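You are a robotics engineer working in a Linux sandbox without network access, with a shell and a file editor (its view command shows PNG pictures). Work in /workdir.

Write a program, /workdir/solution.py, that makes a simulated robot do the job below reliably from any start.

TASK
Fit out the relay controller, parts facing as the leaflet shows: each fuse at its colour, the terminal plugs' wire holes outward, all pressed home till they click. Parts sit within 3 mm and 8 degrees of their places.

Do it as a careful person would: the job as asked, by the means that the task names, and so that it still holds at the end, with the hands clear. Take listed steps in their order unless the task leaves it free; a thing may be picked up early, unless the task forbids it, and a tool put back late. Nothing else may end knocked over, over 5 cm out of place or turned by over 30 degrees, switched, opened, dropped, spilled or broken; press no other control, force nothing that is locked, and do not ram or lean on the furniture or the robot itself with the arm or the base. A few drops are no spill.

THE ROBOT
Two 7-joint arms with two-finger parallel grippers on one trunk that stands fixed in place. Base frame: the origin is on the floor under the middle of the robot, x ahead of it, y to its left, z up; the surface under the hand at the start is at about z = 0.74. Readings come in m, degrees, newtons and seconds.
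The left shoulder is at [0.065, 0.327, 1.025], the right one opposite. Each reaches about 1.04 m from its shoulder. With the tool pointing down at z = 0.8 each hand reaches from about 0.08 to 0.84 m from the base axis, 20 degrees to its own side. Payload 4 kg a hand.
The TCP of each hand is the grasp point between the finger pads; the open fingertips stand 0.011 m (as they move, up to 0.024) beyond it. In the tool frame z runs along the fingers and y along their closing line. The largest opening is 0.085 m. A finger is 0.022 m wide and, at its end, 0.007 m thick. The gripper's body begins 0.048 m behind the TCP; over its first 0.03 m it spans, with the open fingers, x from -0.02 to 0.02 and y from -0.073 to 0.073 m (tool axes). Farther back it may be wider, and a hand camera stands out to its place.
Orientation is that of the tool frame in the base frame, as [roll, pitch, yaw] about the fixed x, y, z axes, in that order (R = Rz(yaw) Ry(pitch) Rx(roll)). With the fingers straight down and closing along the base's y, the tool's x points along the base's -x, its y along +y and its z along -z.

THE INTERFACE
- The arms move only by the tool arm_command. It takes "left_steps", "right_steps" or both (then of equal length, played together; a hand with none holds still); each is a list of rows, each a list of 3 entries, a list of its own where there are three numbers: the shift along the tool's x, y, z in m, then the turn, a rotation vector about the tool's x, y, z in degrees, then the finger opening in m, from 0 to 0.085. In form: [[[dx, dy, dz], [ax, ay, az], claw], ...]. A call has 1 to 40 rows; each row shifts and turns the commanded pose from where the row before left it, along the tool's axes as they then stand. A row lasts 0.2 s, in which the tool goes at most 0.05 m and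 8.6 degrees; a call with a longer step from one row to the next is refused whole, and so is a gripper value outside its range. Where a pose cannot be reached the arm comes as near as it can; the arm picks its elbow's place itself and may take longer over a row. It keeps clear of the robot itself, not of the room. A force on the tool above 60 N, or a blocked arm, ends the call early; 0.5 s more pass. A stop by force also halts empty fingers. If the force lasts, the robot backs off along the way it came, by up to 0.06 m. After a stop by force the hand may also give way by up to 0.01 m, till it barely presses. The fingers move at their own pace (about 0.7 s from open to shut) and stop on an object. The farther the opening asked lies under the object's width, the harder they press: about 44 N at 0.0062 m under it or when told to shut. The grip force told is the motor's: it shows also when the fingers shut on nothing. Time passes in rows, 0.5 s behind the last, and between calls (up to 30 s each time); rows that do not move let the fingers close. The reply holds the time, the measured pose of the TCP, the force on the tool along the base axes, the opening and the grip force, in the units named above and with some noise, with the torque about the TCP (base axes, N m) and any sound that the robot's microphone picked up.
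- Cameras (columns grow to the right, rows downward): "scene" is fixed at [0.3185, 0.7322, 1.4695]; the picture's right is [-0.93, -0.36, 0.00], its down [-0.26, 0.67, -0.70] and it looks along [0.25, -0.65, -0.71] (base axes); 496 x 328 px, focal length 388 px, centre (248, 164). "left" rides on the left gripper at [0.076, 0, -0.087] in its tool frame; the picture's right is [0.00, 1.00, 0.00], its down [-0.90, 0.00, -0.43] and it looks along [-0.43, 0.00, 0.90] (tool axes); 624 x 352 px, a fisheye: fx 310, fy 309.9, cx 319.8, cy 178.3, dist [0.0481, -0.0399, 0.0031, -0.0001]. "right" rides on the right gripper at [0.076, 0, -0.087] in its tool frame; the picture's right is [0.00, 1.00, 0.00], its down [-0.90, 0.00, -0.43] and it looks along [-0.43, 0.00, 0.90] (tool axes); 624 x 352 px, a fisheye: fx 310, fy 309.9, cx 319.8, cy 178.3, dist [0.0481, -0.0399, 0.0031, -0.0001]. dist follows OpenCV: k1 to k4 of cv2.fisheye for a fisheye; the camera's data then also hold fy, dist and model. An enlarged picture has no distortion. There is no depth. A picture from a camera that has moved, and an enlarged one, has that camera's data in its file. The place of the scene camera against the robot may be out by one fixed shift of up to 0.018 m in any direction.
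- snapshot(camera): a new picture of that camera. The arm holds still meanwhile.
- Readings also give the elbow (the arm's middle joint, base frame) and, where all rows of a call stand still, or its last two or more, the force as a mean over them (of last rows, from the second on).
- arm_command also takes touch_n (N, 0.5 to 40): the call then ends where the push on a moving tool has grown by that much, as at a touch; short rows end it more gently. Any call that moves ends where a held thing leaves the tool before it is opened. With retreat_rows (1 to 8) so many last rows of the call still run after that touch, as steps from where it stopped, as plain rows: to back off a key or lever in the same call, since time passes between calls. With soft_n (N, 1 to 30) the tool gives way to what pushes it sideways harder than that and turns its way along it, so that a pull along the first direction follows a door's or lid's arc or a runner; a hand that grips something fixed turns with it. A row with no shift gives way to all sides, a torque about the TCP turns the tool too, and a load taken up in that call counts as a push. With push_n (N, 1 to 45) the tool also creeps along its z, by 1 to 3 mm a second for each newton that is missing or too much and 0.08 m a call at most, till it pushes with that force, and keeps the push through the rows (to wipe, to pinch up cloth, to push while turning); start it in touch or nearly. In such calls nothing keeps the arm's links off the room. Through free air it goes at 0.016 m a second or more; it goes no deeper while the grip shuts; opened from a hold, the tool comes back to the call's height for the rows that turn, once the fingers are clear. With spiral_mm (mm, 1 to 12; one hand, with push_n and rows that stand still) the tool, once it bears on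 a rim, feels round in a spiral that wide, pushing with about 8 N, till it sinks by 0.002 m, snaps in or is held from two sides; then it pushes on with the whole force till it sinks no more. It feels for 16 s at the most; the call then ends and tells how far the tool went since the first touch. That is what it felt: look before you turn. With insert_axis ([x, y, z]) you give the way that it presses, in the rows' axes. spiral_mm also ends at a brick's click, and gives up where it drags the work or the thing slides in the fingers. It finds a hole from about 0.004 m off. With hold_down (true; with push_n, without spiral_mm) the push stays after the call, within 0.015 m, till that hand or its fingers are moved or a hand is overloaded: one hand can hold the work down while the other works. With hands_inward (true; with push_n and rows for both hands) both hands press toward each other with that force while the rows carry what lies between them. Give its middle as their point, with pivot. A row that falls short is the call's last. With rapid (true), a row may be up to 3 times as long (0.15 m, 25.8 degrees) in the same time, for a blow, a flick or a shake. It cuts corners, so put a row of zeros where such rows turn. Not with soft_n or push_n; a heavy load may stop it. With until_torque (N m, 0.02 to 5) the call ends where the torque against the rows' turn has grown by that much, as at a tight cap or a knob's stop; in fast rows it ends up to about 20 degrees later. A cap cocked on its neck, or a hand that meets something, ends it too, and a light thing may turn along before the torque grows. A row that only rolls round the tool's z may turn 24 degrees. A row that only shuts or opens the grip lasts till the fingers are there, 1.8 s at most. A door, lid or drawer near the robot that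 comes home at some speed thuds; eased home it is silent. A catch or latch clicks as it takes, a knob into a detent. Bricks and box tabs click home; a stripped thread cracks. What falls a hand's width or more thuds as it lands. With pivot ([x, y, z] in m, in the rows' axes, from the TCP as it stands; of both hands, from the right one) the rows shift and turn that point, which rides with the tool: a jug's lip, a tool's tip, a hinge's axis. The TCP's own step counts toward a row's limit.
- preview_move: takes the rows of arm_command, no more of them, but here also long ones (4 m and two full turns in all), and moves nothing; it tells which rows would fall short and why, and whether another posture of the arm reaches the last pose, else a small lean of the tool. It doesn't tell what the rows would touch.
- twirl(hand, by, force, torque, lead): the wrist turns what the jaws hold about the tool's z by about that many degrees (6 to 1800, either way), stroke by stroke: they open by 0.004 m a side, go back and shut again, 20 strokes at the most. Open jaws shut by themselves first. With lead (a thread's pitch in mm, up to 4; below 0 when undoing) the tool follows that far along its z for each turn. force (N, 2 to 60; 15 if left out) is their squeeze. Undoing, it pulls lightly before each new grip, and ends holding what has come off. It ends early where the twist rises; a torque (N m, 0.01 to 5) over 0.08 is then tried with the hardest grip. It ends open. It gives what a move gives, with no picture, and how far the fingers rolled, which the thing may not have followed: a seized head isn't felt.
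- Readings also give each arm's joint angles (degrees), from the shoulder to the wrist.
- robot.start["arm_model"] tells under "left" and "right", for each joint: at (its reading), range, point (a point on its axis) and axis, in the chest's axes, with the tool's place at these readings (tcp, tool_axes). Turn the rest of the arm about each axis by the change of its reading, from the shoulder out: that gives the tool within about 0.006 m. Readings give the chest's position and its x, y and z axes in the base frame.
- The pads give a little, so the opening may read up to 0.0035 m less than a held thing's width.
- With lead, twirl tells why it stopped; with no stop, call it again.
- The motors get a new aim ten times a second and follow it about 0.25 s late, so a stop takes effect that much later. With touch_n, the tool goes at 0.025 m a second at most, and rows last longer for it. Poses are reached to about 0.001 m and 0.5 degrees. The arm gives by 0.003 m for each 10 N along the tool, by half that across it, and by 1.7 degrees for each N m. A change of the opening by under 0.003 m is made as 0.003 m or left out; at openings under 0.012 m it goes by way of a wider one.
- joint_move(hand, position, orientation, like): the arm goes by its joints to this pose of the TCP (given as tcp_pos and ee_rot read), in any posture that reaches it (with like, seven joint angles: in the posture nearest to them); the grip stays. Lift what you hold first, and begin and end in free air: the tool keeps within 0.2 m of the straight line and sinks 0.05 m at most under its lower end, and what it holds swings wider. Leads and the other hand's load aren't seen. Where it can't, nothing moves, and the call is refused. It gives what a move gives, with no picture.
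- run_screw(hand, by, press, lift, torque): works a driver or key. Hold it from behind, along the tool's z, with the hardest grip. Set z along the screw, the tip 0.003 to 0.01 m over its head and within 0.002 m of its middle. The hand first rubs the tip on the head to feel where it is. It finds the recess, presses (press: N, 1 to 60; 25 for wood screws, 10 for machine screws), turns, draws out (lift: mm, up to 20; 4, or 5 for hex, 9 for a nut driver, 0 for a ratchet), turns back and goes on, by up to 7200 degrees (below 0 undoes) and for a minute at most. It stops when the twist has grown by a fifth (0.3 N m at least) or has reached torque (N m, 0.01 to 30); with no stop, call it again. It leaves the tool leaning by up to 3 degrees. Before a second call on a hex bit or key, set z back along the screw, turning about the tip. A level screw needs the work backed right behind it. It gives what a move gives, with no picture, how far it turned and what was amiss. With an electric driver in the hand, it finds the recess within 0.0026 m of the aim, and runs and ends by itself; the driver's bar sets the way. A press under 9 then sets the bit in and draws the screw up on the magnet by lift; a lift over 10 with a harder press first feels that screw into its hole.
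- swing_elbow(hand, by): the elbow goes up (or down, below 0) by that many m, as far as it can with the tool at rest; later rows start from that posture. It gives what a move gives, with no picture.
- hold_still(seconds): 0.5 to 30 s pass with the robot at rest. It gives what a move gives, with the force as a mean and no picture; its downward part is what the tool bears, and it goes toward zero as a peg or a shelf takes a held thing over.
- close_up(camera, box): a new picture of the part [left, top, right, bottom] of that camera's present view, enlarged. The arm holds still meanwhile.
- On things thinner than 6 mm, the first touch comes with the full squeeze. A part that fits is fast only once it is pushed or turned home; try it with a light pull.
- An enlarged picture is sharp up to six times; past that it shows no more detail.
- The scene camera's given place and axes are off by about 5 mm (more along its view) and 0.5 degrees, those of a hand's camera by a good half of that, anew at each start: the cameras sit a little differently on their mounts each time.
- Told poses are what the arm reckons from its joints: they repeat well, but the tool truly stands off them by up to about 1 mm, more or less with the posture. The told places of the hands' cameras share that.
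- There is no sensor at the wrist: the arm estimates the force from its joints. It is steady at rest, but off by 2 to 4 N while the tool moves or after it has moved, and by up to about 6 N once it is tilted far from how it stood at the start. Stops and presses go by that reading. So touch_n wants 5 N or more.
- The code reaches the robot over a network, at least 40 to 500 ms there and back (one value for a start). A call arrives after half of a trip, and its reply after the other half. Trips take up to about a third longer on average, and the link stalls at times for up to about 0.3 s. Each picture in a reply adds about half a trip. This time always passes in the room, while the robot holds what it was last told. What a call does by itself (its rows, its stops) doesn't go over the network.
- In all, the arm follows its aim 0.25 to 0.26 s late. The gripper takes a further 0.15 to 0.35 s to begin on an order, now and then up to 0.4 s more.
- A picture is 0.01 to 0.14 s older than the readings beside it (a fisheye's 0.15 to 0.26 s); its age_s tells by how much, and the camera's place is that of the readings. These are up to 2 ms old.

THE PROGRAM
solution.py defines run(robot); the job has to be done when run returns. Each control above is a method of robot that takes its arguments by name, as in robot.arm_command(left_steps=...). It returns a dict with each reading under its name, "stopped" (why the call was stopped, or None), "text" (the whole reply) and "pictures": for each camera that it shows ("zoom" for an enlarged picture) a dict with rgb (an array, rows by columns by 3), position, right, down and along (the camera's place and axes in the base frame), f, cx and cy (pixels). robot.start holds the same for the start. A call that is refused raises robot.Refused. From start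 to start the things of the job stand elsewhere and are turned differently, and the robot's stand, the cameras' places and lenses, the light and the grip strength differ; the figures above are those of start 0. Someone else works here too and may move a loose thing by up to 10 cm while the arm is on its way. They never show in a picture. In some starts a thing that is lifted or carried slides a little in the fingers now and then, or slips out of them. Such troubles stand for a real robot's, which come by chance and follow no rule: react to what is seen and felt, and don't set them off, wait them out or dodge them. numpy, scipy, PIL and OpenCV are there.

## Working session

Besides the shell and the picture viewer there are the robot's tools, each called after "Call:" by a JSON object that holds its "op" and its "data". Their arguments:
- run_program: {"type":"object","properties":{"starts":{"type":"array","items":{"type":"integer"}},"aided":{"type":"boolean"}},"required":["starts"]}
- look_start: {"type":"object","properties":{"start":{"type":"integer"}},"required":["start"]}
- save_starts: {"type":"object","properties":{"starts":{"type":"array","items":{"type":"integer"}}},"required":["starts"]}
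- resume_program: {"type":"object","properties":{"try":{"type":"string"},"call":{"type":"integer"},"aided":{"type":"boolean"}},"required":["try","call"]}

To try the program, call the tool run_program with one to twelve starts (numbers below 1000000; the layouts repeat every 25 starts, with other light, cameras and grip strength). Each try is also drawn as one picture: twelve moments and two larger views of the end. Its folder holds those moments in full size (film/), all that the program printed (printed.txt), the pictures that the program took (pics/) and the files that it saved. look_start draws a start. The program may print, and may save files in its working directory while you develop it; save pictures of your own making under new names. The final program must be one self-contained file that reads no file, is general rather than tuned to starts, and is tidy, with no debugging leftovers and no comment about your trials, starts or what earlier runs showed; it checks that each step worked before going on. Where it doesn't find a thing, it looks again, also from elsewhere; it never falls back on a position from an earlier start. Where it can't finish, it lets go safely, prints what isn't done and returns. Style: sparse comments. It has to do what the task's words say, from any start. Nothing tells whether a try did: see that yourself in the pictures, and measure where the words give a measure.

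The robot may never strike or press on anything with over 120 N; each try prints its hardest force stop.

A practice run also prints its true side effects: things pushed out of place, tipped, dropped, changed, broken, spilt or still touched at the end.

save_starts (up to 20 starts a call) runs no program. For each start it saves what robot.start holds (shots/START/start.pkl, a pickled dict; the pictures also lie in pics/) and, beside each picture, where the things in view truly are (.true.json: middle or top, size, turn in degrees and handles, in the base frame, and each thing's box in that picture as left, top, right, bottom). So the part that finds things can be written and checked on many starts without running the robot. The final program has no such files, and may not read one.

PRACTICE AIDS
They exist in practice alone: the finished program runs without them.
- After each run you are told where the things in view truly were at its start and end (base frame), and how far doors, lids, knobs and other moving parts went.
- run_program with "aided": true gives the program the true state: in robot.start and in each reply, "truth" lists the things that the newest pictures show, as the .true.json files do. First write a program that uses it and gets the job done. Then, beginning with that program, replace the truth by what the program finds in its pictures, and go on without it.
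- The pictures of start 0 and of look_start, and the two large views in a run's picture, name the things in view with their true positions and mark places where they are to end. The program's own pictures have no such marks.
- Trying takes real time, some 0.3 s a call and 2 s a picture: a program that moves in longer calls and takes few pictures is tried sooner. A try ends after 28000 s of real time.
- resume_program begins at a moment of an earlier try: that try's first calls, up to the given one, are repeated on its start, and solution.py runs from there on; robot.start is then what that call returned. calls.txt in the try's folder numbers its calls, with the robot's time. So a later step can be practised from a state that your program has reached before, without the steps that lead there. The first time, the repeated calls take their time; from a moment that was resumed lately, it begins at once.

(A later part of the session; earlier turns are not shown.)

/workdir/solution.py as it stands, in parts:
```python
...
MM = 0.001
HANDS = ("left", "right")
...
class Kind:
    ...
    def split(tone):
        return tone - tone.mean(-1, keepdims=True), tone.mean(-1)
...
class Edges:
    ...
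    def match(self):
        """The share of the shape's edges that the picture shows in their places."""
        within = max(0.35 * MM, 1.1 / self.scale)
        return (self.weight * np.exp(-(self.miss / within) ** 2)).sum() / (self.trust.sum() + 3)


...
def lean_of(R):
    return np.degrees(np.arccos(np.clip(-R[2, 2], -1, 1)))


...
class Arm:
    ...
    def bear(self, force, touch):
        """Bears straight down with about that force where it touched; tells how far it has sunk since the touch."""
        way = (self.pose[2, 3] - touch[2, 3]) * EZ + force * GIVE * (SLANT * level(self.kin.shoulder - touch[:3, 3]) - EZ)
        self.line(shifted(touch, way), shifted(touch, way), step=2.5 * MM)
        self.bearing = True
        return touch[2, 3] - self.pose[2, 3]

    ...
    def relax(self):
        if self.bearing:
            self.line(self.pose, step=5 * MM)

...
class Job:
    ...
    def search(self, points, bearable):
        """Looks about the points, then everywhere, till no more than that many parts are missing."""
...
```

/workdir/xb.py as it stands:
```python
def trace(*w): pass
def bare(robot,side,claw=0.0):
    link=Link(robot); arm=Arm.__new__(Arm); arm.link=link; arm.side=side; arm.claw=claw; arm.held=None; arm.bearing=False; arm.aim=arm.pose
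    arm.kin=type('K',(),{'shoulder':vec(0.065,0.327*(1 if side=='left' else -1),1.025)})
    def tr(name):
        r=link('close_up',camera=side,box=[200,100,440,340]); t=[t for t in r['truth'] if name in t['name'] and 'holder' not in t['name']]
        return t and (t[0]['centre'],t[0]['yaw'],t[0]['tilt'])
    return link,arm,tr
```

Call:
{"op": "run_program", "data": {"starts": [76,77,78,79,80,81]}}

```text
start 76: the program ran to its end; ended at 1525 s after 771 calls; force stops 0; side effects: none; picture: runs/057_start76/film.png
truly, at the start (base frame, m): red fuse middle [0.541, 0.221, 0.742], turned -61.0 degrees; blue fuse middle [0.514, 0.33, 0.742], turned 7.0 degrees; yellow fuse middle [0.606, 0.118, 0.742], turned 153.0 degrees; green fuse middle [0.609, 0.193, 0.742], turned 172.0 degrees; green terminal plug middle [0.399, 0.286, 0.746], turned -70.0 degrees; green terminal plug middle [0.409, 0.152, 0.756], turned -118.0 degrees; green terminal plug middle [0.386, 0.11, 0.756], turned -118.0 degrees; green terminal plug middle [0.524, 0.108, 0.746], turned -11.0 degrees; blue display module middle [0.731, -0.344, 0.749], turned -171.0 degrees; purple control module middle [0.66, -0.26, 0.749], turned 73.0 degrees; red radio module middle [0.444, -0.123, 0.754], turned 7.0 degrees; white knob middle [0.497, -0.351, 0.748], turned 83.0 degrees; orange relay middle [0.715, 0.35, 0.75], turned -128.0 degrees; orange relay middle [0.823, 0.224, 0.75], turned -1.0 degrees; orange relay middle [0.737, 0.241, 0.75], turned -145.0 degrees; orange relay middle [0.66, 0.044, 0.751], turned 20.0 degrees
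truly, at the end (base frame, m): red fuse middle [0.55, 0.028, 0.764], turned 90.0 degrees; blue fuse middle [0.55, -0.013, 0.764], turned 90.0 degrees; yellow fuse middle [0.55, -0.054, 0.764], turned -90.0 degrees; green fuse middle [0.55, -0.095, 0.764], turned -90.0 degrees; green terminal plug middle [0.506, -0.054, 0.766], turned -90.0 degrees; green terminal plug middle [0.505, -0.013, 0.766], turned -90.0 degrees; green terminal plug middle [0.506, 0.028, 0.766], turned -90.0 degrees; green terminal plug middle [0.506, -0.095, 0.766], turned -90.0 degrees; blue display module middle [0.606, -0.156, 0.764], turned -90.0 degrees; purple control module middle [0.558, -0.156, 0.764], turned -90.0 degrees; red radio module middle [0.51, -0.138, 0.769], turned -90.0 degrees; white knob middle [0.51, -0.178, 0.77], turned -170.0 degrees; orange relay middle [0.598, -0.054, 0.775], turned 90.0 degrees; orange relay middle [0.598, -0.095, 0.775], turned -90.0 degrees; orange relay middle [0.598, -0.013, 0.775], turned -90.0 degrees; orange relay middle [0.598, 0.028, 0.775], turned -90.0 degrees
Setback with the yellow fuse: out of reach
Setback with the green fuse: the part left the fingers
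Setback with the plug: the part left the fingers
Setback with the relay: the part left the fingers
All parts are fitted.

start 77: the program ran to its end; ended at 1457 s after 796 calls; force stops 0; side effects: none; picture: runs/057_start77/film.png
truly, at the start (base frame, m): red fuse middle [0.58, 0.131, 0.754], turned -90.0 degrees; blue fuse middle [0.562, 0.27, 0.742], turned 98.0 degrees; yellow fuse middle [0.543, 0.109, 0.742], turned 34.0 degrees; green fuse middle [0.58, 0.179, 0.754], turned -90.0 degrees; green terminal plug middle [0.56, 0.326, 0.746], turned -165.0 degrees; green terminal plug middle [0.347, 0.091, 0.746], turned 36.0 degrees; green terminal plug middle [0.505, 0.131, 0.756], turned -90.0 degrees; green terminal plug middle [0.429, 0.042, 0.746], turned 124.0 degrees; blue display module middle [0.416, -0.069, 0.749], turned -55.0 degrees; purple control module middle [0.7, -0.206, 0.749], turned 110.0 degrees; red radio module middle [0.668, -0.373, 0.754], turned 27.0 degrees; white knob middle [0.389, -0.166, 0.748], turned -31.0 degrees; orange relay middle [0.725, 0.266, 0.75], turned -137.0 degrees; orange relay middle [0.734, 0.198, 0.75], turned 104.0 degrees; orange relay middle [0.713, 0.125, 0.75], turned 175.0 degrees; orange relay middle [0.712, -0.039, 0.75], turned 109.0 degrees
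truly, at the end (base frame, m): red fuse middle [0.55, -0.022, 0.764], turned -90.0 degrees; blue fuse middle [0.55, -0.063, 0.764], turned 90.0 degrees; yellow fuse middle [0.55, -0.104, 0.764], turned 90.0 degrees; green fuse middle [0.55, -0.145, 0.764], turned -90.0 degrees; green terminal plug middle [0.506, -0.145, 0.766], turned -90.0 degrees; green terminal plug middle [0.506, -0.063, 0.766], turned -89.0 degrees; green terminal plug middle [0.506, -0.022, 0.766], turned -90.0 degrees; green terminal plug middle [0.506, -0.104, 0.766], turned -90.0 degrees; blue display module middle [0.606, -0.206, 0.764], turned -90.0 degrees; purple control module middle [0.558, -0.206, 0.764], turned -90.0 degrees; red radio module middle [0.511, -0.188, 0.769], turned -90.0 degrees; white knob middle [0.51, -0.228, 0.77], turned -19.0 degrees; orange relay middle [0.598, -0.105, 0.775], turned -90.0 degrees; orange relay middle [0.598, -0.145, 0.775], turned 90.0 degrees; orange relay middle [0.598, -0.063, 0.775], turned -90.0 degrees; orange relay middle [0.598, -0.022, 0.775], turned 90.0 degrees
Setback with the red fuse: the part left the fingers
Setback with the blue fuse: the blue fuse does not stand in its socket
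Setback with the yellow fuse: the fingers did not close on the yellow fuse
All parts are fitted.

start 78: the program ran to its end; ended at 1653 s after 819 calls; force stops 0; side effects: none; picture: runs/057_start78/film.png
truly, at the start (base frame, m): red fuse middle [0.58, 0.231, 0.754], turned -90.0 degrees; blue fuse middle [0.739, 0.298, 0.742], turned -110.0 degrees; yellow fuse middle [0.625, 0.16, 0.742], turned -65.0 degrees; green fuse middle [0.555, 0.168, 0.742], turned -165.0 degrees; green terminal plug middle [0.437, 0.276, 0.746], turned -138.0 degrees; green terminal plug middle [0.505, 0.279, 0.756], turned -90.0 degrees; green terminal plug middle [0.539, 0.226, 0.746], turned -68.0 degrees; green terminal plug middle [0.418, 0.087, 0.746], turned 103.0 degrees; blue display module middle [0.527, -0.246, 0.749], turned -65.0 degrees; purple control module middle [0.655, -0.448, 0.749], turned -90.0 degrees; red radio module middle [0.715, -0.11, 0.754], turned -138.0 degrees; white knob middle [0.731, -0.018, 0.748], turned -156.0 degrees; orange relay middle [0.624, 0.327, 0.75], turned 77.0 degrees; orange relay middle [0.793, 0.257, 0.75], turned -67.0 degrees; orange relay middle [0.709, 0.112, 0.75], turned -106.0 degrees; orange relay middle [0.794, 0.175, 0.75], turned 40.0 degrees
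truly, at the end (base frame, m): red fuse middle [0.55, 0.078, 0.764], turned -90.0 degrees; blue fuse middle [0.55, 0.037, 0.764], turned 90.0 degrees; yellow fuse middle [0.55, -0.004, 0.764], turned 90.0 degrees; green fuse middle [0.55, -0.045, 0.764], turned -90.0 degrees; green terminal plug middle [0.506, -0.004, 0.766], turned -90.0 degrees; green terminal plug middle [0.506, 0.078, 0.766], turned -90.0 degrees; green terminal plug middle [0.505, -0.045, 0.766], turned -90.0 degrees; green terminal plug middle [0.506, 0.037, 0.766], turned -90.0 degrees; blue display module middle [0.606, -0.106, 0.764], turned -90.0 degrees; purple control module middle [0.558, -0.106, 0.764], turned -90.0 degrees; red radio module middle [0.51, -0.088, 0.769], turned -90.0 degrees; white knob middle [0.51, -0.128, 0.77], turned -62.0 degrees; orange relay middle [0.598, 0.078, 0.775], turned 90.0 degrees; orange relay middle [0.598, -0.046, 0.775], turned -90.0 degrees; orange relay middle [0.598, 0.036, 0.775], turned -90.0 degrees; orange relay middle [0.598, -0.005, 0.775], turned -90.0 degrees
Setback with the plug: the part left the fingers
Setback with the display module: the part left the fingers
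Setback with the relay: the relay does not stand in its socket
Setback with the relay: the part left the fingers
All parts are fitted.

start 79: the program ran to its end; ended at 1534 s after 707 calls; force stops 0; side effects: none; picture: runs/057_start79/film.png
truly, at the start (base frame, m): red fuse middle [0.63, 0.231, 0.754], turned -90.0 degrees; blue fuse middle [0.5, 0.409, 0.742], turned 75.0 degrees; yellow fuse middle [0.728, -0.001, 0.742], turned -105.0 degrees; green fuse middle [0.657, 0.214, 0.742], turned 67.0 degrees; green terminal plug middle [0.382, 0.224, 0.746], turned 102.0 degrees; green terminal plug middle [0.555, 0.279, 0.756], turned -90.0 degrees; green terminal plug middle [0.481, 0.183, 0.746], turned -106.0 degrees; green terminal plug middle [0.555, 0.183, 0.756], turned -90.0 degrees; blue display module middle [0.492, 0.01, 0.749], turned 121.0 degrees; purple control module middle [0.541, -0.392, 0.749], turned -23.0 degrees; red radio module middle [0.744, -0.207, 0.754], turned -49.0 degrees; white knob middle [0.812, -0.293, 0.748], turned -140.0 degrees; orange relay middle [0.678, 0.318, 0.75], turned 99.0 degrees; orange relay middle [0.734, 0.255, 0.765], turned -89.0 degrees; orange relay middle [0.735, 0.207, 0.765], turned -89.0 degrees; orange relay middle [0.673, 0.153, 0.75], turned -48.0 degrees
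truly, at the end (base frame, m): red fuse middle [0.6, 0.078, 0.764], turned -90.0 degrees; blue fuse middle [0.6, 0.037, 0.764], turned 90.0 degrees; yellow fuse middle [0.6, -0.004, 0.764], turned 90.0 degrees; green fuse middle [0.6, -0.045, 0.764], turned 90.0 degrees; green terminal plug middle [0.556, -0.004, 0.766], turned -90.0 degrees; green terminal plug middle [0.556, 0.078, 0.766], turned -90.0 degrees; green terminal plug middle [0.556, -0.045, 0.766], turned -90.0 degrees; green terminal plug middle [0.556, 0.037, 0.766], turned -90.0 degrees; blue display module middle [0.656, -0.106, 0.764], turned -90.0 degrees; purple control module middle [0.608, -0.106, 0.764], turned -90.0 degrees; red radio module middle [0.56, -0.088, 0.769], turned -90.0 degrees; white knob middle [0.56, -0.128, 0.77], turned -85.0 degrees; orange relay middle [0.648, -0.045, 0.775], turned 90.0 degrees; orange relay middle [0.648, 0.078, 0.775], turned -90.0 degrees; orange relay middle [0.648, 0.037, 0.775], turned -90.0 degrees; orange relay middle [0.648, -0.004, 0.775], turned -90.0 degrees
Setback with the radio module: the part left the fingers
All parts are fitted.

start 80: the program ran to its end; ended at 1483 s after 789 calls; force stops 0; side effects: none; picture: runs/057_start80/film.png
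truly, at the start (base frame, m): red fuse middle [0.605, 0.178, 0.742], turned 91.0 degrees; blue fuse middle [0.627, 0.383, 0.742], turned -64.0 degrees; yellow fuse middle [0.578, 0.146, 0.742], turned 0.0 degrees; green fuse middle [0.58, 0.279, 0.754], turned -90.0 degrees; green terminal plug middle [0.391, 0.36, 0.746], turned -63.0 degrees; green terminal plug middle [0.541, 0.287, 0.746], turned 5.0 degrees; green terminal plug middle [0.33, 0.192, 0.746], turned -92.0 degrees; green terminal plug middle [0.403, 0.099, 0.746], turned -28.0 degrees; blue display module middle [0.431, -0.265, 0.749], turned 63.0 degrees; purple control module middle [0.463, -0.391, 0.749], turned -113.0 degrees; red radio module middle [0.428, -0.119, 0.754], turned -49.0 degrees; white knob middle [0.393, -0.011, 0.748], turned 5.0 degrees; orange relay middle [0.572, 0.437, 0.75], turned 52.0 degrees; orange relay middle [0.678, 0.281, 0.765], turned -82.0 degrees; orange relay middle [0.685, 0.234, 0.765], turned -82.0 degrees; orange relay middle [0.72, 0.149, 0.75], turned 28.0 degrees
truly, at the end (base frame, m): red fuse middle [0.55, 0.078, 0.764], turned -90.0 degrees; blue fuse middle [0.55, 0.037, 0.764], turned 90.0 degrees; yellow fuse middle [0.55, -0.004, 0.764], turned 90.0 degrees; green fuse middle [0.55, -0.045, 0.764], turned -90.0 degrees; green terminal plug middle [0.506, 0.037, 0.766], turned -90.0 degrees; green terminal plug middle [0.506, -0.045, 0.766], turned -90.0 degrees; green terminal plug middle [0.506, 0.078, 0.766], turned -90.0 degrees; green terminal plug middle [0.506, -0.004, 0.766], turned -90.0 degrees; blue display module middle [0.606, -0.106, 0.764], turned -90.0 degrees; purple control module middle [0.558, -0.106, 0.764], turned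 -90.0 degrees; red radio module middle [0.51, -0.088, 0.769], turned -90.0 degrees; white knob middle [0.51, -0.128, 0.77], turned 9.0 degrees; orange relay middle [0.598, -0.004, 0.775], turned 90.0 degrees; orange relay middle [0.598, 0.078, 0.775], turned -90.0 degrees; orange relay middle [0.598, 0.037, 0.775], turned -90.0 degrees; orange relay middle [0.598, -0.045, 0.775], turned 90.0 degrees
Setback with the red fuse: the fingers did not close on the red fuse
Setback with the plug: the plug does not stand in its socket
All parts are fitted.

start 81: the program ran to its end; ended at 2116 s after 909 calls; force stops 0; side effects: none; picture: runs/057_start81/film.png
truly, at the start (base frame, m): red fuse middle [0.68, 0.081, 0.754], turned -90.0 degrees; blue fuse middle [0.643, 0.15, 0.742], turned 164.0 degrees; yellow fuse middle [0.566, 0.048, 0.742], turned -179.0 degrees; green fuse middle [0.717, 0.15, 0.742], turned -40.0 degrees; green terminal plug middle [0.589, 0.267, 0.746], turned 123.0 degrees; green terminal plug middle [0.513, 0.171, 0.746], turned -112.0 degrees; green terminal plug middle [0.575, 0.098, 0.746], turned 91.0 degrees; green terminal plug middle [0.439, -0.044, 0.746], turned 108.0 degrees; blue display module middle [0.567, -0.125, 0.749], turned 68.0 degrees; purple control module middle [0.762, -0.3, 0.749], turned -143.0 degrees; red radio module middle [0.53, -0.481, 0.754], turned -113.0 degrees; white knob middle [0.779, -0.52, 0.748], turned 64.0 degrees; orange relay middle [0.754, 0.268, 0.75], turned -35.0 degrees; orange relay middle [0.857, 0.113, 0.75], turned -51.0 degrees; orange relay middle [0.765, 0.081, 0.765], turned -90.0 degrees; orange relay middle [0.726, 0.056, 0.75], turned 84.0 degrees
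truly, at the end (base frame, m): red fuse middle [0.65, -0.072, 0.764], turned -90.0 degrees; blue fuse middle [0.65, -0.113, 0.764], turned 90.0 degrees; yellow fuse middle [0.65, -0.154, 0.764], turned 90.0 degrees; green fuse middle [0.65, -0.195, 0.764], turned 90.0 degrees; green terminal plug middle [0.606, -0.195, 0.766], turned -90.0 degrees; green terminal plug middle [0.606, -0.072, 0.766], turned -90.0 degrees; green terminal plug middle [0.606, -0.154, 0.766], turned -90.0 degrees; green terminal plug middle [0.606, -0.113, 0.766], turned -90.0 degrees; blue display module middle [0.706, -0.256, 0.764], turned -90.0 degrees; purple control module middle [0.658, -0.256, 0.764], turned -90.0 degrees; red radio module middle [0.61, -0.238, 0.769], turned -90.0 degrees; white knob middle [0.61, -0.278, 0.77], turned -166.0 degrees; orange relay middle [0.698, -0.154, 0.775], turned -90.0 degrees; orange relay middle [0.698, -0.195, 0.775], turned -90.0 degrees; orange relay middle [0.698, -0.072, 0.775], turned -90.0 degrees; orange relay middle [0.698, -0.113, 0.775], turned -90.0 degrees
Setback with the green fuse: the part left the fingers
Setback with the plug: the part left the fingers
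Setback with the plug: the part left the fingers
All parts are fitted.
```

View /workdir/runs/056_start69/film.png

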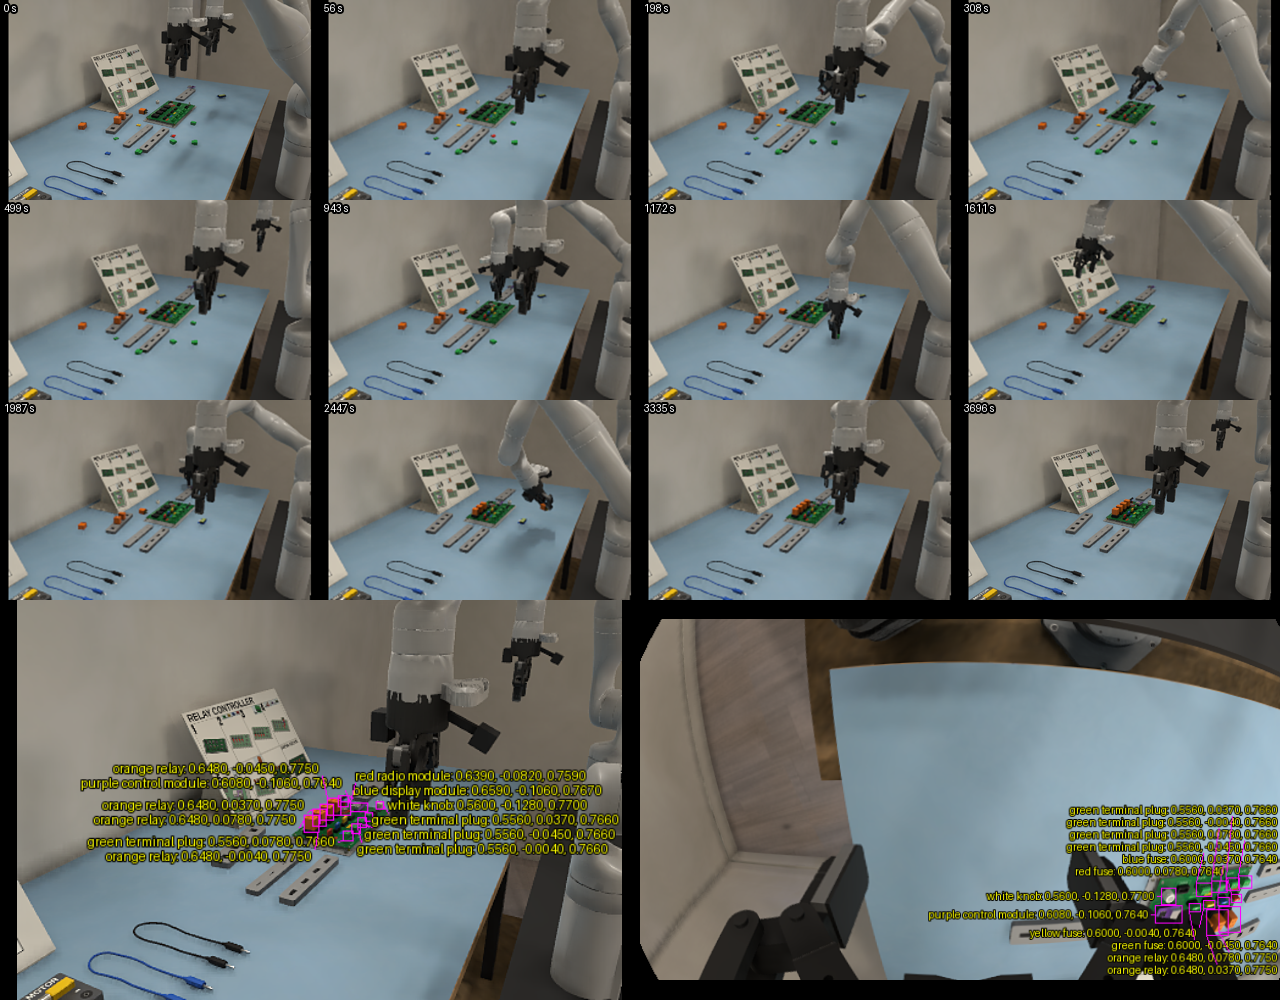

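Call:
{"op": "run_program", "data": {"starts": [82,83,84,85,86,87,88]}}

```text
start 82: the program ran to its end; ended at 1535 s after 782 calls; force stops 0; side effects: none; picture: runs/058_start82/film.png
truly, at the start (base frame, m): red fuse middle [0.489, 0.03, 0.742], turned -15.0 degrees; blue fuse middle [0.671, 0.199, 0.742], turned -115.0 degrees; yellow fuse middle [0.645, 0.032, 0.743], turned -120.0 degrees; green fuse middle [0.63, 0.179, 0.754], turned -90.0 degrees; green terminal plug middle [0.49, 0.242, 0.746], turned 171.0 degrees; green terminal plug middle [0.379, 0.052, 0.746], turned 81.0 degrees; green terminal plug middle [0.431, 0.068, 0.746], turned -164.0 degrees; green terminal plug middle [0.713, 0.031, 0.746], turned 2.0 degrees; blue display module middle [0.605, -0.259, 0.752], turned 2.0 degrees; purple control module middle [0.479, -0.326, 0.749], turned -14.0 degrees; red radio module middle [0.707, -0.378, 0.754], turned -113.0 degrees; white knob middle [0.52, -0.43, 0.748], turned 118.0 degrees; orange relay middle [0.723, 0.265, 0.765], turned -92.0 degrees; orange relay middle [0.721, 0.217, 0.765], turned -92.0 degrees; orange relay middle [0.72, 0.169, 0.765], turned -92.0 degrees; orange relay middle [0.728, -0.041, 0.75], turned 111.0 degrees
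truly, at the end (base frame, m): red fuse middle [0.6, -0.022, 0.764], turned 90.0 degrees; blue fuse middle [0.6, -0.063, 0.764], turned 90.0 degrees; yellow fuse middle [0.6, -0.104, 0.764], turned -90.0 degrees; green fuse middle [0.6, -0.145, 0.764], turned -90.0 degrees; green terminal plug middle [0.556, -0.104, 0.766], turned -90.0 degrees; green terminal plug middle [0.556, -0.022, 0.766], turned -90.0 degrees; green terminal plug middle [0.556, -0.063, 0.766], turned -90.0 degrees; green terminal plug middle [0.556, -0.145, 0.766], turned -90.0 degrees; blue display module middle [0.656, -0.206, 0.764], turned -90.0 degrees; purple control module middle [0.608, -0.206, 0.764], turned -90.0 degrees; red radio module middle [0.56, -0.188, 0.769], turned -90.0 degrees; white knob middle [0.56, -0.228, 0.77], turned 87.0 degrees; orange relay middle [0.648, -0.104, 0.775], turned -90.0 degrees; orange relay middle [0.648, -0.063, 0.775], turned -90.0 degrees; orange relay middle [0.648, -0.022, 0.775], turned -90.0 degrees; orange relay middle [0.648, -0.145, 0.775], turned 90.0 degrees
Setback with the yellow fuse: the part left the fingers
Setback with the green fuse: the part left the fingers
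All parts are fitted.

start 83: the program ran to its end; ended at 1354 s after 722 calls; force stops 0; side effects: none; picture: runs/058_start83/film.png
truly, at the start (base frame, m): red fuse middle [0.58, 0.231, 0.754], turned -90.0 degrees; blue fuse middle [0.58, 0.327, 0.754], turned -90.0 degrees; yellow fuse middle [0.434, 0.052, 0.742], turned 159.0 degrees; green fuse middle [0.606, 0.268, 0.742], turned 104.0 degrees; green terminal plug middle [0.56, 0.382, 0.746], turned 94.0 degrees; green terminal plug middle [0.355, 0.19, 0.746], turned 95.0 degrees; green terminal plug middle [0.432, 0.167, 0.746], turned 9.0 degrees; green terminal plug middle [0.465, 0.109, 0.746], turned 84.0 degrees; blue display module middle [0.695, -0.009, 0.749], turned -167.0 degrees; purple control module middle [0.698, -0.178, 0.749], turned -41.0 degrees; red radio module middle [0.529, -0.232, 0.754], turned 135.0 degrees; white knob middle [0.405, -0.244, 0.748], turned 168.0 degrees; orange relay middle [0.732, 0.387, 0.75], turned 114.0 degrees; orange relay middle [0.786, 0.246, 0.75], turned -92.0 degrees; orange relay middle [0.62, 0.228, 0.75], turned -3.0 degrees; orange relay middle [0.692, 0.087, 0.75], turned 163.0 degrees
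truly, at the end (base frame, m): red fuse middle [0.55, 0.078, 0.764], turned -90.0 degrees; blue fuse middle [0.55, 0.037, 0.764], turned -90.0 degrees; yellow fuse middle [0.55, -0.004, 0.764], turned 90.0 degrees; green fuse middle [0.55, -0.045, 0.764], turned -90.0 degrees; green terminal plug middle [0.506, -0.045, 0.766], turned -90.0 degrees; green terminal plug middle [0.506, 0.078, 0.766], turned -90.0 degrees; green terminal plug middle [0.506, 0.037, 0.766], turned -90.0 degrees; green terminal plug middle [0.506, -0.004, 0.766], turned -90.0 degrees; blue display module middle [0.606, -0.106, 0.764], turned -90.0 degrees; purple control module middle [0.557, -0.106, 0.765], turned -90.0 degrees; red radio module middle [0.51, -0.088, 0.769], turned -90.0 degrees; white knob middle [0.51, -0.128, 0.77], turned 14.0 degrees; orange relay middle [0.598, -0.003, 0.775], turned 90.0 degrees; orange relay middle [0.598, -0.045, 0.775], turned 90.0 degrees; orange relay middle [0.598, 0.078, 0.775], turned -90.0 degrees; orange relay middle [0.598, 0.037, 0.775], turned -90.0 degrees
All parts are fitted.

start 84: the program ran to its end; ended at 1695 s after 850 calls; force stops 0; side effects: none; picture: runs/058_start84/film.png
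truly, at the start (base frame, m): red fuse middle [0.551, 0.236, 0.742], turned -164.0 degrees; blue fuse middle [0.495, 0.425, 0.742], turned -57.0 degrees; yellow fuse middle [0.612, 0.189, 0.742], turned 131.0 degrees; green fuse middle [0.613, 0.26, 0.742], turned 118.0 degrees; green terminal plug middle [0.372, 0.317, 0.746], turned -146.0 degrees; green terminal plug middle [0.455, 0.3, 0.746], turned 18.0 degrees; green terminal plug middle [0.448, 0.224, 0.746], turned 17.0 degrees; green terminal plug middle [0.423, 0.066, 0.746], turned -2.0 degrees; blue display module middle [0.465, 0.066, 0.749], turned -72.0 degrees; purple control module middle [0.706, -0.132, 0.749], turned 7.0 degrees; red radio module middle [0.526, -0.231, 0.754], turned 60.0 degrees; white knob middle [0.671, -0.445, 0.748], turned 138.0 degrees; orange relay middle [0.665, 0.327, 0.765], turned -90.0 degrees; orange relay middle [0.771, 0.276, 0.75], turned -135.0 degrees; orange relay middle [0.714, 0.181, 0.75], turned 93.0 degrees; orange relay middle [0.68, 0.004, 0.75], turned 42.0 degrees
truly, at the end (base frame, m): red fuse middle [0.55, 0.078, 0.764], turned 90.0 degrees; blue fuse middle [0.55, 0.037, 0.764], turned 90.0 degrees; yellow fuse middle [0.55, -0.004, 0.764], turned 90.0 degrees; green fuse middle [0.55, -0.045, 0.764], turned -90.0 degrees; green terminal plug middle [0.506, 0.078, 0.766], turned -90.0 degrees; green terminal plug middle [0.506, -0.004, 0.766], turned -90.0 degrees; green terminal plug middle [0.506, -0.045, 0.766], turned -90.0 degrees; green terminal plug middle [0.506, 0.037, 0.766], turned -90.0 degrees; blue display module middle [0.606, -0.106, 0.764], turned -90.0 degrees; purple control module middle [0.558, -0.106, 0.764], turned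 -90.0 degrees; red radio module middle [0.51, -0.088, 0.769], turned -90.0 degrees; white knob middle [0.51, -0.128, 0.77], turned -42.0 degrees; orange relay middle [0.598, 0.078, 0.775], turned -90.0 degrees; orange relay middle [0.598, -0.045, 0.775], turned 90.0 degrees; orange relay middle [0.598, -0.003, 0.775], turned 90.0 degrees; orange relay middle [0.598, 0.037, 0.775], turned -90.0 degrees
Setback with the yellow fuse: out of reach
Setback with the green fuse: the part left the fingers
Setback with the plug: the part left the fingers
Setback with the control module: the fingers did not close on the control module
Setback with the control module: the part left the fingers
Setback with the relay: the part left the fingers
All parts are fitted.

start 85: the program ran to its end; ended at 2151 s after 984 calls; force stops 0; side effects: none; picture: runs/058_start85/film.png
truly, at the start (base frame, m): red fuse middle [0.628, 0.152, 0.742], turned -142.0 degrees; blue fuse middle [0.58, 0.277, 0.754], turned -90.0 degrees; yellow fuse middle [0.438, 0.026, 0.742], turned 167.0 degrees; green fuse middle [0.58, 0.229, 0.754], turned -90.0 degrees; green terminal plug middle [0.617, 0.343, 0.746], turned -149.0 degrees; green terminal plug middle [0.444, 0.287, 0.746], turned -26.0 degrees; green terminal plug middle [0.383, 0.077, 0.746], turned -85.0 degrees; green terminal plug middle [0.454, 0.098, 0.746], turned 149.0 degrees; blue display module middle [0.431, -0.342, 0.749], turned 129.0 degrees; purple control module middle [0.641, -0.02, 0.754], turned -168.0 degrees; red radio module middle [0.635, -0.45, 0.754], turned 76.0 degrees; white knob middle [0.418, -0.113, 0.748], turned 139.0 degrees; orange relay middle [0.777, 0.308, 0.75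], turned 113.0 degrees; orange relay middle [0.665, 0.229, 0.765], turned -90.0 degrees; orange relay middle [0.77, 0.176, 0.75], turned 4.0 degrees; orange relay middle [0.713, 0.132, 0.75], turned -108.0 degrees
truly, at the end (base frame, m): red fuse middle [0.55, 0.028, 0.764], turned -90.0 degrees; blue fuse middle [0.55, -0.013, 0.764], turned -90.0 degrees; yellow fuse middle [0.55, -0.054, 0.764], turned 90.0 degrees; green fuse middle [0.55, -0.095, 0.764], turned -90.0 degrees; green terminal plug middle [0.506, -0.095, 0.766], turned -90.0 degrees; green terminal plug middle [0.506, -0.013, 0.766], turned -90.0 degrees; green terminal plug middle [0.506, 0.028, 0.766], turned -90.0 degrees; green terminal plug middle [0.506, -0.054, 0.766], turned -90.0 degrees; blue display module middle [0.606, -0.156, 0.764], turned -90.0 degrees; purple control module middle [0.558, -0.156, 0.764], turned -90.0 degrees; red radio module middle [0.51, -0.138, 0.769], turned -90.0 degrees; white knob middle [0.51, -0.178, 0.77], turned 43.0 degrees; orange relay middle [0.598, -0.054, 0.775], turned 90.0 degrees; orange relay middle [0.598, 0.028, 0.775], turned -90.0 degrees; orange relay middle [0.938, -0.044, 0.75], turned -168.0 degrees; orange relay middle [0.598, -0.013, 0.775], turned 90.0 degrees
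Setback with the control module: the control module had caught on the board's edge
Setback with the control module: the fingers did not close on the control module
Setback with the control module: the control module had caught on the board's edge
Setback with the control module: the control module had caught on the board's edge
Setback with the control module: the control module had caught on the board's edge
Setback with the control module: the control module had caught on the board's edge
Setback with the relay: the part left the fingers
Setback with the relay: the part left the fingers
Not fitted: relay

start 86: the program ran to its end; ended at 1462 s after 846 calls; force stops 0; side effects: none; picture: runs/058_start86/film.png
truly, at the start (base frame, m): red fuse middle [0.603, 0.135, 0.742], turned -37.0 degrees; blue fuse middle [0.63, 0.227, 0.754], turned -90.0 degrees; yellow fuse middle [0.659, 0.097, 0.742], turned 129.0 degrees; green fuse middle [0.63, 0.179, 0.754], turned -90.0 degrees; green terminal plug middle [0.474, 0.115, 0.746], turned 97.0 degrees; green terminal plug middle [0.586, 0.181, 0.746], turned 177.0 degrees; green terminal plug middle [0.555, 0.131, 0.756], turned -90.0 degrees; green terminal plug middle [0.465, 0.01, 0.746], turned 80.0 degrees; blue display module middle [0.436, -0.124, 0.749], turned -134.0 degrees; purple control module middle [0.749, -0.305, 0.749], turned 108.0 degrees; red radio module middle [0.734, -0.427, 0.754], turned -172.0 degrees; white knob middle [0.575, -0.297, 0.748], turned 4.0 degrees; orange relay middle [0.779, 0.216, 0.75], turned -128.0 degrees; orange relay middle [0.856, 0.133, 0.75], turned 109.0 degrees; orange relay middle [0.712, 0.12, 0.765], turned -91.0 degrees;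 orange relay middle [0.703, -0.004, 0.752], turned 0.0 degrees
truly, at the end (base frame, m): red fuse middle [0.6, -0.022, 0.764], turned 90.0 degrees; blue fuse middle [0.6, -0.063, 0.764], turned -90.0 degrees; yellow fuse middle [0.6, -0.104, 0.764], turned 90.0 degrees; green fuse middle [0.6, -0.145, 0.764], turned -90.0 degrees; green terminal plug middle [0.556, -0.063, 0.766], turned -90.0 degrees; green terminal plug middle [0.556, -0.145, 0.766], turned -90.0 degrees; green terminal plug middle [0.556, -0.022, 0.766], turned -91.0 degrees; green terminal plug middle [0.556, -0.104, 0.766], turned -90.0 degrees; blue display module middle [0.656, -0.206, 0.764], turned -90.0 degrees; purple control module middle [0.608, -0.206, 0.764], turned -90.0 degrees; red radio module middle [0.56, -0.188, 0.769], turned -91.0 degrees; white knob middle [0.56, -0.228, 0.77], turned -15.0 degrees; orange relay middle [0.648, -0.104, 0.775], turned 90.0 degrees; orange relay middle [0.648, -0.145, 0.775], turned 90.0 degrees; orange relay middle [0.648, -0.022, 0.775], turned -90.0 degrees; orange relay middle [0.648, -0.063, 0.775], turned 90.0 degrees
Setback with the plug: the fingers did not close on the plug
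Setback with the plug: the part left the fingers
Setback with the plug: the part left the fingers
Setback with the plug: the part left the fingers
Setback with the plug: the plug does not click
All parts are fitted.

start 87: the program ran to its end; ended at 1246 s after 723 calls; force stops 0; side effects: none; picture: runs/058_start87/film.png
truly, at the start (base frame, m): red fuse middle [0.63, 0.181, 0.754], turned -90.0 degrees; blue fuse middle [0.783, 0.215, 0.742], turned -67.0 degrees; yellow fuse middle [0.658, 0.1, 0.742], turned -50.0 degrees; green fuse middle [0.63, 0.229, 0.754], turned -90.0 degrees; green terminal plug middle [0.51, 0.144, 0.756], turned -105.0 degrees; green terminal plug middle [0.532, 0.262, 0.746], turned 27.0 degrees; green terminal plug middle [0.57, 0.131, 0.746], turned 109.0 degrees; green terminal plug middle [0.57, 0.073, 0.749], turned -98.0 degrees; blue display module middle [0.612, -0.542, 0.749], turned -42.0 degrees; purple control module middle [0.542, -0.27, 0.749], turned 102.0 degrees; red radio module middle [0.701, -0.357, 0.754], turned 5.0 degrees; white knob middle [0.431, -0.35, 0.748], turned 50.0 degrees; orange relay middle [0.579, 0.325, 0.75], turned -80.0 degrees; orange relay middle [0.822, 0.151, 0.75], turned 140.0 degrees; orange relay middle [0.715, 0.181, 0.765], turned -90.0 degrees; orange relay middle [0.699, 0.085, 0.751], turned 77.0 degrees
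truly, at the end (base frame, m): red fuse middle [0.6, 0.028, 0.764], turned -90.0 degrees; blue fuse middle [0.6, -0.013, 0.764], turned 90.0 degrees; yellow fuse middle [0.6, -0.054, 0.764], turned 90.0 degrees; green fuse middle [0.6, -0.095, 0.764], turned -90.0 degrees; green terminal plug middle [0.556, 0.028, 0.766], turned -90.0 degrees; green terminal plug middle [0.556, -0.013, 0.766], turned -90.0 degrees; green terminal plug middle [0.556, -0.054, 0.766], turned -90.0 degrees; green terminal plug middle [0.556, -0.095, 0.766], turned -90.0 degrees; blue display module middle [0.656, -0.156, 0.764], turned -90.0 degrees; purple control module middle [0.608, -0.156, 0.764], turned -90.0 degrees; red radio module middle [0.56, -0.138, 0.769], turned -90.0 degrees; white knob middle [0.56, -0.178, 0.77], turned -15.0 degrees; orange relay middle [0.647, -0.012, 0.777], turned 90.0 degrees; orange relay middle [0.648, -0.095, 0.775], turned 90.0 degrees; orange relay middle [0.648, 0.028, 0.775], turned -90.0 degrees; orange relay middle [0.648, -0.054, 0.775], turned 90.0 degrees
Setback with the plug: the part left the fingers
All parts are fitted.

start 88: the program ran to its end; ended at 1607 s after 822 calls; force stops 0; side effects: none; picture: runs/058_start88/film.png
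truly, at the start (base frame, m): red fuse middle [0.58, 0.131, 0.754], turned -90.0 degrees; blue fuse middle [0.574, 0.306, 0.742], turned 114.0 degrees; yellow fuse middle [0.58, 0.083, 0.754], turned -90.0 degrees; green fuse middle [0.656, 0.118, 0.742], turned 119.0 degrees; green terminal plug middle [0.305, 0.128, 0.746], turned 75.0 degrees; green terminal plug middle [0.471, 0.103, 0.746], turned 64.0 degrees; green terminal plug middle [0.434, 0.022, 0.746], turned 71.0 degrees; green terminal plug middle [0.637, 0.076, 0.746], turned 27.0 degrees; blue display module middle [0.558, -0.584, 0.749], turned -125.0 degrees; purple control module middle [0.582, -0.304, 0.749], turned 10.0 degrees; red radio module middle [0.698, -0.223, 0.754], turned -79.0 degrees; white knob middle [0.337, -0.368, 0.748], turned 126.0 degrees; orange relay middle [0.73, 0.292, 0.75], turned 14.0 degrees; orange relay middle [0.736, 0.168, 0.765], turned -96.0 degrees; orange relay middle [0.731, 0.12, 0.765], turned -96.0 degrees; orange relay middle [0.726, 0.073, 0.765], turned -96.0 degrees
truly, at the end (base frame, m): red fuse middle [0.55, -0.022, 0.764], turned -90.0 degrees; blue fuse middle [0.55, -0.063, 0.764], turned -90.0 degrees; yellow fuse middle [0.55, -0.104, 0.764], turned -90.0 degrees; green fuse middle [0.55, -0.145, 0.764], turned 90.0 degrees; green terminal plug middle [0.506, -0.022, 0.766], turned -90.0 degrees; green terminal plug middle [0.506, -0.104, 0.766], turned -90.0 degrees; green terminal plug middle [0.507, -0.063, 0.766], turned -90.0 degrees; green terminal plug middle [0.506, -0.145, 0.766], turned -90.0 degrees; blue display module middle [0.606, -0.206, 0.764], turned -90.0 degrees; purple control module middle [0.558, -0.206, 0.764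], turned -90.0 degrees; red radio module middle [0.51, -0.188, 0.769], turned -90.0 degrees; white knob middle [0.51, -0.228, 0.77], turned 13.0 degrees; orange relay middle [0.598, -0.145, 0.775], turned -90.0 degrees; orange relay middle [0.598, -0.104, 0.775], turned -90.0 degrees; orange relay middle [0.598, -0.063, 0.775], turned -90.0 degrees; orange relay middle [0.598, -0.022, 0.775], turned -90.0 degrees
Setback with the plug: the part left the fingers
Setback with the plug: the fingers did not close on the plug
All parts are fitted.
```

```bash
cd /workdir; ls runs/058_start87 runs/058_start87/film; tail -215 runs/058_start87/calls.txt | awk '{printf "%s:%s:%s ", $1,int($2),substr($4,1,1)}'; echo; ls runs/058_start87/pics | grep png | tail -32 | tr '\n' ' '
```

```text
runs/058_start87:
calls.txt
film
film.png
pics
printed.txt
solution.py

runs/058_start87/film:
00_0s.png
01_34s.png
02_93s.png
03_142s.png
04_209s.png
05_305s.png
06_389s.png
07_538s.png
08_742s.png
09_964s.png
10_1070s.png
11_1246s.png
506:889:a 507:890:h 508:890:c 509:891:a 510:894:a 511:895:a 512:896:a 513:897:a 514:898:a 515:900:a 516:902:a 517:903:h 518:903:c 519:904:a 520:907:a 521:915:j 522:916:h 523:916:c 524:919:a 525:920:h 526:920:c 527:924:a 528:925:a 529:928:a 530:929:a 531:931:a 532:932:a 533:937:j 534:938:h 535:938:c 536:940:a 537:941:h 538:941:c 539:943:a 540:946:a 541:947:a 542:948:a 543:950:a 544:951:a 545:952:a 546:953:a 547:955:a 548:956:h 549:956:c 550:963:j 551:968:j 552:969:h 553:969:c 554:972:a 555:973:h 556:973:c 557:975:a 558:976:a 559:980:a 560:981:a 561:982:a 562:984:a 563:985:j 564:986:h 565:986:c 566:989:a 567:990:h 568:990:c 569:991:a 570:993:a 571:994:a 572:996:a 573:997:a 574:998:a 575:999:a 576:1000:a 577:1002:a 578:1003:a 579:1005:a 580:1006:h 581:1006:c 582:1008:a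 583:1009:j 584:1011:j 585:1012:h 586:1013:c 587:1015:a 588:1016:h 589:1016:c 590:1018:a 591:1019:a 592:1022:a 593:1023:a 594:1025:a 595:1026:a 596:1027:j 597:1033:j 598:1038:j 599:1044:j 600:1045:j 601:1046:h 602:1046:c 603:1048:a 604:1050:h 605:1050:c 606:1051:a 607:1054:a 608:1055:a 609:1056:a 610:1058:a 611:1059:a 612:1060:a 613:1061:a 614:1062:a 615:1063:a 616:1065:a 617:1066:h 618:1066:c 619:1068:a 620:1070:a 621:1071:a 622:1073:j 623:1078:j 624:1084:j 625:1089:j 626:1090:j 627:1091:a 628:1092:h 629:1093:c 630:1094:a 631:1095:a 632:1098:a 633:1099:a 634:1101:a 635:1102:a 636:1104:a 637:1105:a 638:1106:a 639:1108:a 640:1109:a 641:1110:a 642:1111:a 643:1113:a 644:1114:h 645:1114:c 646:1116:a 647:1117:j 648:1122:j 649:1128:j 650:1133:j 651:1134:j 652:1135:h 653:1135:c 654:1138:a 655:1139:h 656:1139:c 657:1141:a 658:1142:a 659:1145:a 660:1146:a 661:1148:a 662:1149:a 663:1154:j 664:1159:j 665:1160:h 666:1160:c 667:1161:a 668:1162:h 669:1163:c 670:1164:a 671:1166:a 672:1167:a 673:1168:a 674:1170:a 675:1171:a 676:1172:a 677:1173:a 678:1174:a 679:1175:a 680:1177:a 681:1178:a 682:1180:h 683:1180:c 684:1181:a 685:1188:j 686:1189:h 687:1189:c 688:1191:a 689:1192:h 690:1192:c 691:1194:a 692:1195:a 693:1198:a 694:1200:a 695:1201:a 696:1203:a 697:1205:j 698:1213:j 699:1215:j 700:1217:h 701:1217:c 702:1219:a 703:1220:h 704:1220:c 705:1222:a 706:1224:a 707:1225:a 708:1227:a 709:1228:a 710:1229:a 711:1230:a 712:1231:a 713:1232:a 714:1234:a 715:1235:a 716:1237:a 717:1238:h 718:1238:c 719:1242:j 720:1246:j 
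541_zoom.png 545_zoom.png 554_zoom.png 557_zoom.png 567_zoom.png 573_zoom.png 576_zoom.png 585_zoom.png 588_zoom.png 599_zoom.png 604_zoom.png 607_zoom.png 616_zoom.png 619_zoom.png 632_zoom.png 637_zoom.png 641_zoom.png 654_zoom.png 657_zoom.png 670_zoom.png 682_zoom.png 698_zoom.png 707_zoom.png 710_zoom.png 721_zoom.png 724_zoom.png 738_zoom.png 743_zoom.png 746_zoom.png 757_zoom.png 760_zoom.png 774_zoom.png 
```

View /workdir/runs/058_start85/film.png

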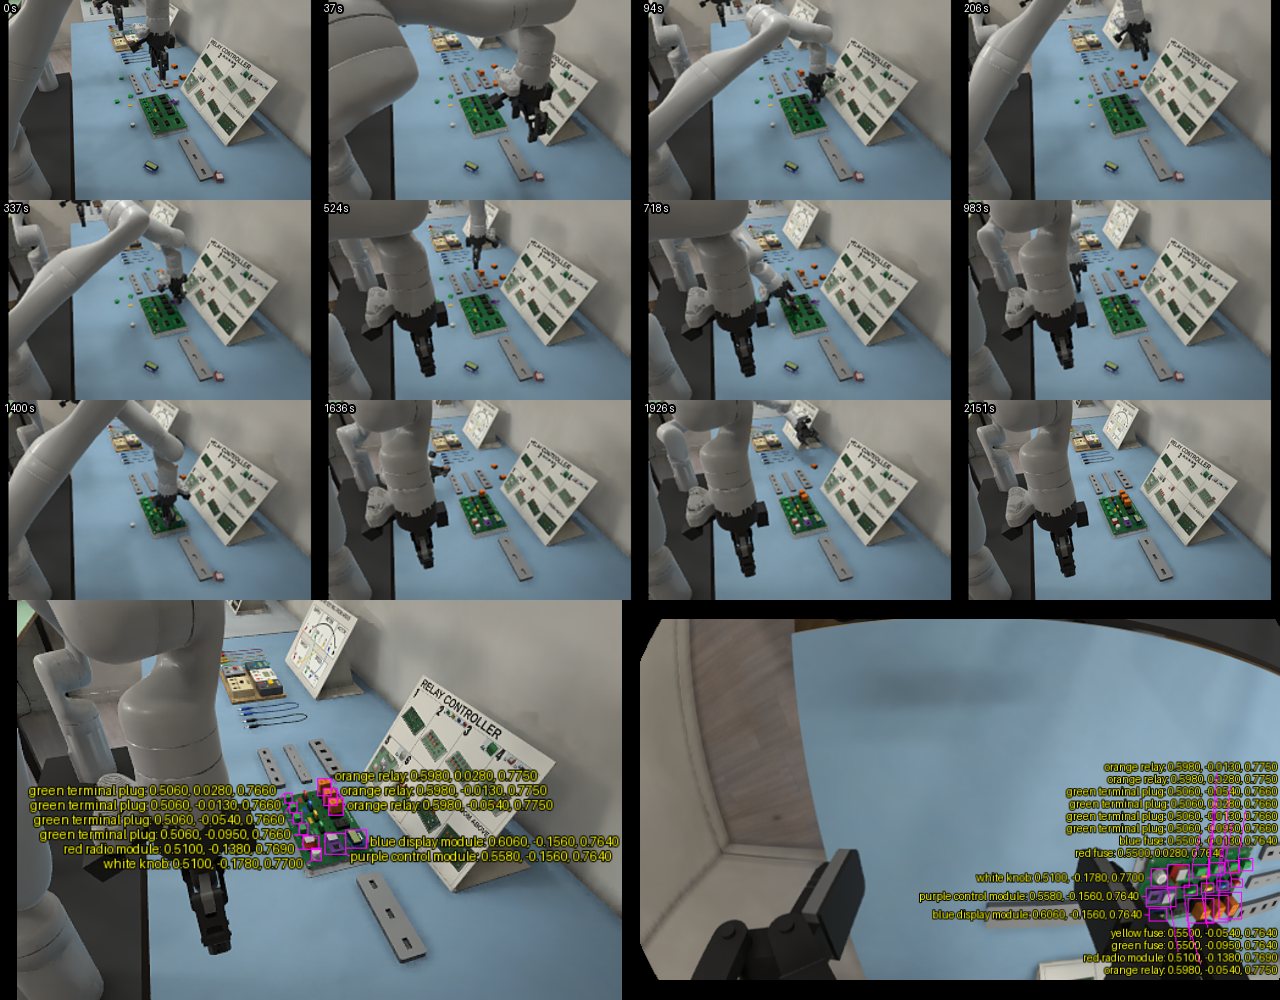

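```bash
cd /workdir && cat > x15.py <<'E'
def run(robot):
    side=min(HANDS,key=lambda s: robot.start[s+'_tcp_pos'][2])
    link,arm,tr=bare(robot,side); T0=arm.pose
    def relay():
        r=link('close_up',camera=side,box=[200,100,440,340]); return [(t['centre'],t['tilt']) for t in r['truth'] if t['name']=='orange relay' and abs(t['centre'][1]+0.013)<0.01]
    print(side,T0[:3,3].round(4),T0[:3,:3].round(2).tolist(),lean_of(T0),arm.opening,arm.squeeze,link.readings[side+'_force'],relay())
    for f in (20,25,30,36,42,48,54):
        arm.bear(f,T0); r=link.readings
        print(f,((arm.pose-T0)[:3,3]/MM).round(1),r[side+'_force'],r[side+'_ft_torque'],r.get('heard'),r.get('stopped'),relay())
        if link.clicks: break
    arm.relax(); print(relay())
E
cat src/*.py | grep -v '#DEV' > solution.py; cat xb.py x15.py >> solution.py; python3 -m py_compile solution.py
python3 - <<'E'
import glob,re,collections,numpy as np
res=collections.defaultdict(list)
for f in glob.glob('/workdir/runs/04[4-9]*/trace.txt')+glob.glob('/workdir/runs/053*/trace.txt'):
    L=open(f).read().splitlines(); name=None; bears=[]
    for l in L:
        m=re.match(r'\s*[\d.]+ (.*?) (-> seat|press) ',l)
        if m: name=m.group(1).split()[-1]; bears=[]
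        m=re.match(r'\s*[\d.]+\s+bear (\d+) \[(.*?)\] \[(.*?)\]',l)
        if m: bears.append((int(m.group(1)),float(m.group(3).split()[2])))
        m=re.search(r'PUSHED (\d)',l)
        if m and bears: res[name,int(m.group(1))].append((bears[-1][0],max(b[1] for b in bears),bears[-1][1]))
for k,v in sorted(res.items()):
    v=np.array(v); print(k,len(v),dict(sorted(collections.Counter(v[:,0].astype(int).tolist()).items())),'peak force pct',np.percentile(v[:,1],[0,50,100]).round(0),'last/nominal',np.percentile(v[:,2]/v[:,0],[5,50,95]).round(2))
E
```

```text
('fuse', 0) 18 {21: 16, 36: 2} peak force pct [11. 16. 35.] last/nominal [0.57 0.77 0.92]
('fuse', 1) 139 {17: 10, 20: 33, 21: 62, 24: 9, 25: 22, 30: 3} peak force pct [ 9. 13. 17.] last/nominal [0.43 0.58 0.72]
('knob', 1) 35 {16: 12, 20: 23} peak force pct [12. 16. 22.] last/nominal [0.74 0.86 1.05]
('module', 0) 7 {30: 1, 36: 6} peak force pct [18. 26. 28.] last/nominal [0.6  0.72 0.76]
('module', 1) 99 {20: 81, 25: 17, 30: 1} peak force pct [ 9. 12. 19.] last/nominal [0.45 0.57 0.71]
('plug', 0) 1 {36: 1} peak force pct [30. 30. 30.] last/nominal [0.82 0.82 0.82]
('plug', 1) 139 {20: 64, 24: 5, 25: 65, 30: 5} peak force pct [ 9. 14. 21.] last/nominal [0.44 0.55 0.7 ]
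('relay', 0) 6 {36: 6} peak force pct [21. 25. 30.] last/nominal [0.59 0.7  0.81]
('relay', 1) 137 {20: 5, 25: 82, 30: 45, 36: 5} peak force pct [ 9. 14. 23.] last/nominal [0.38 0.49 0.63]
```

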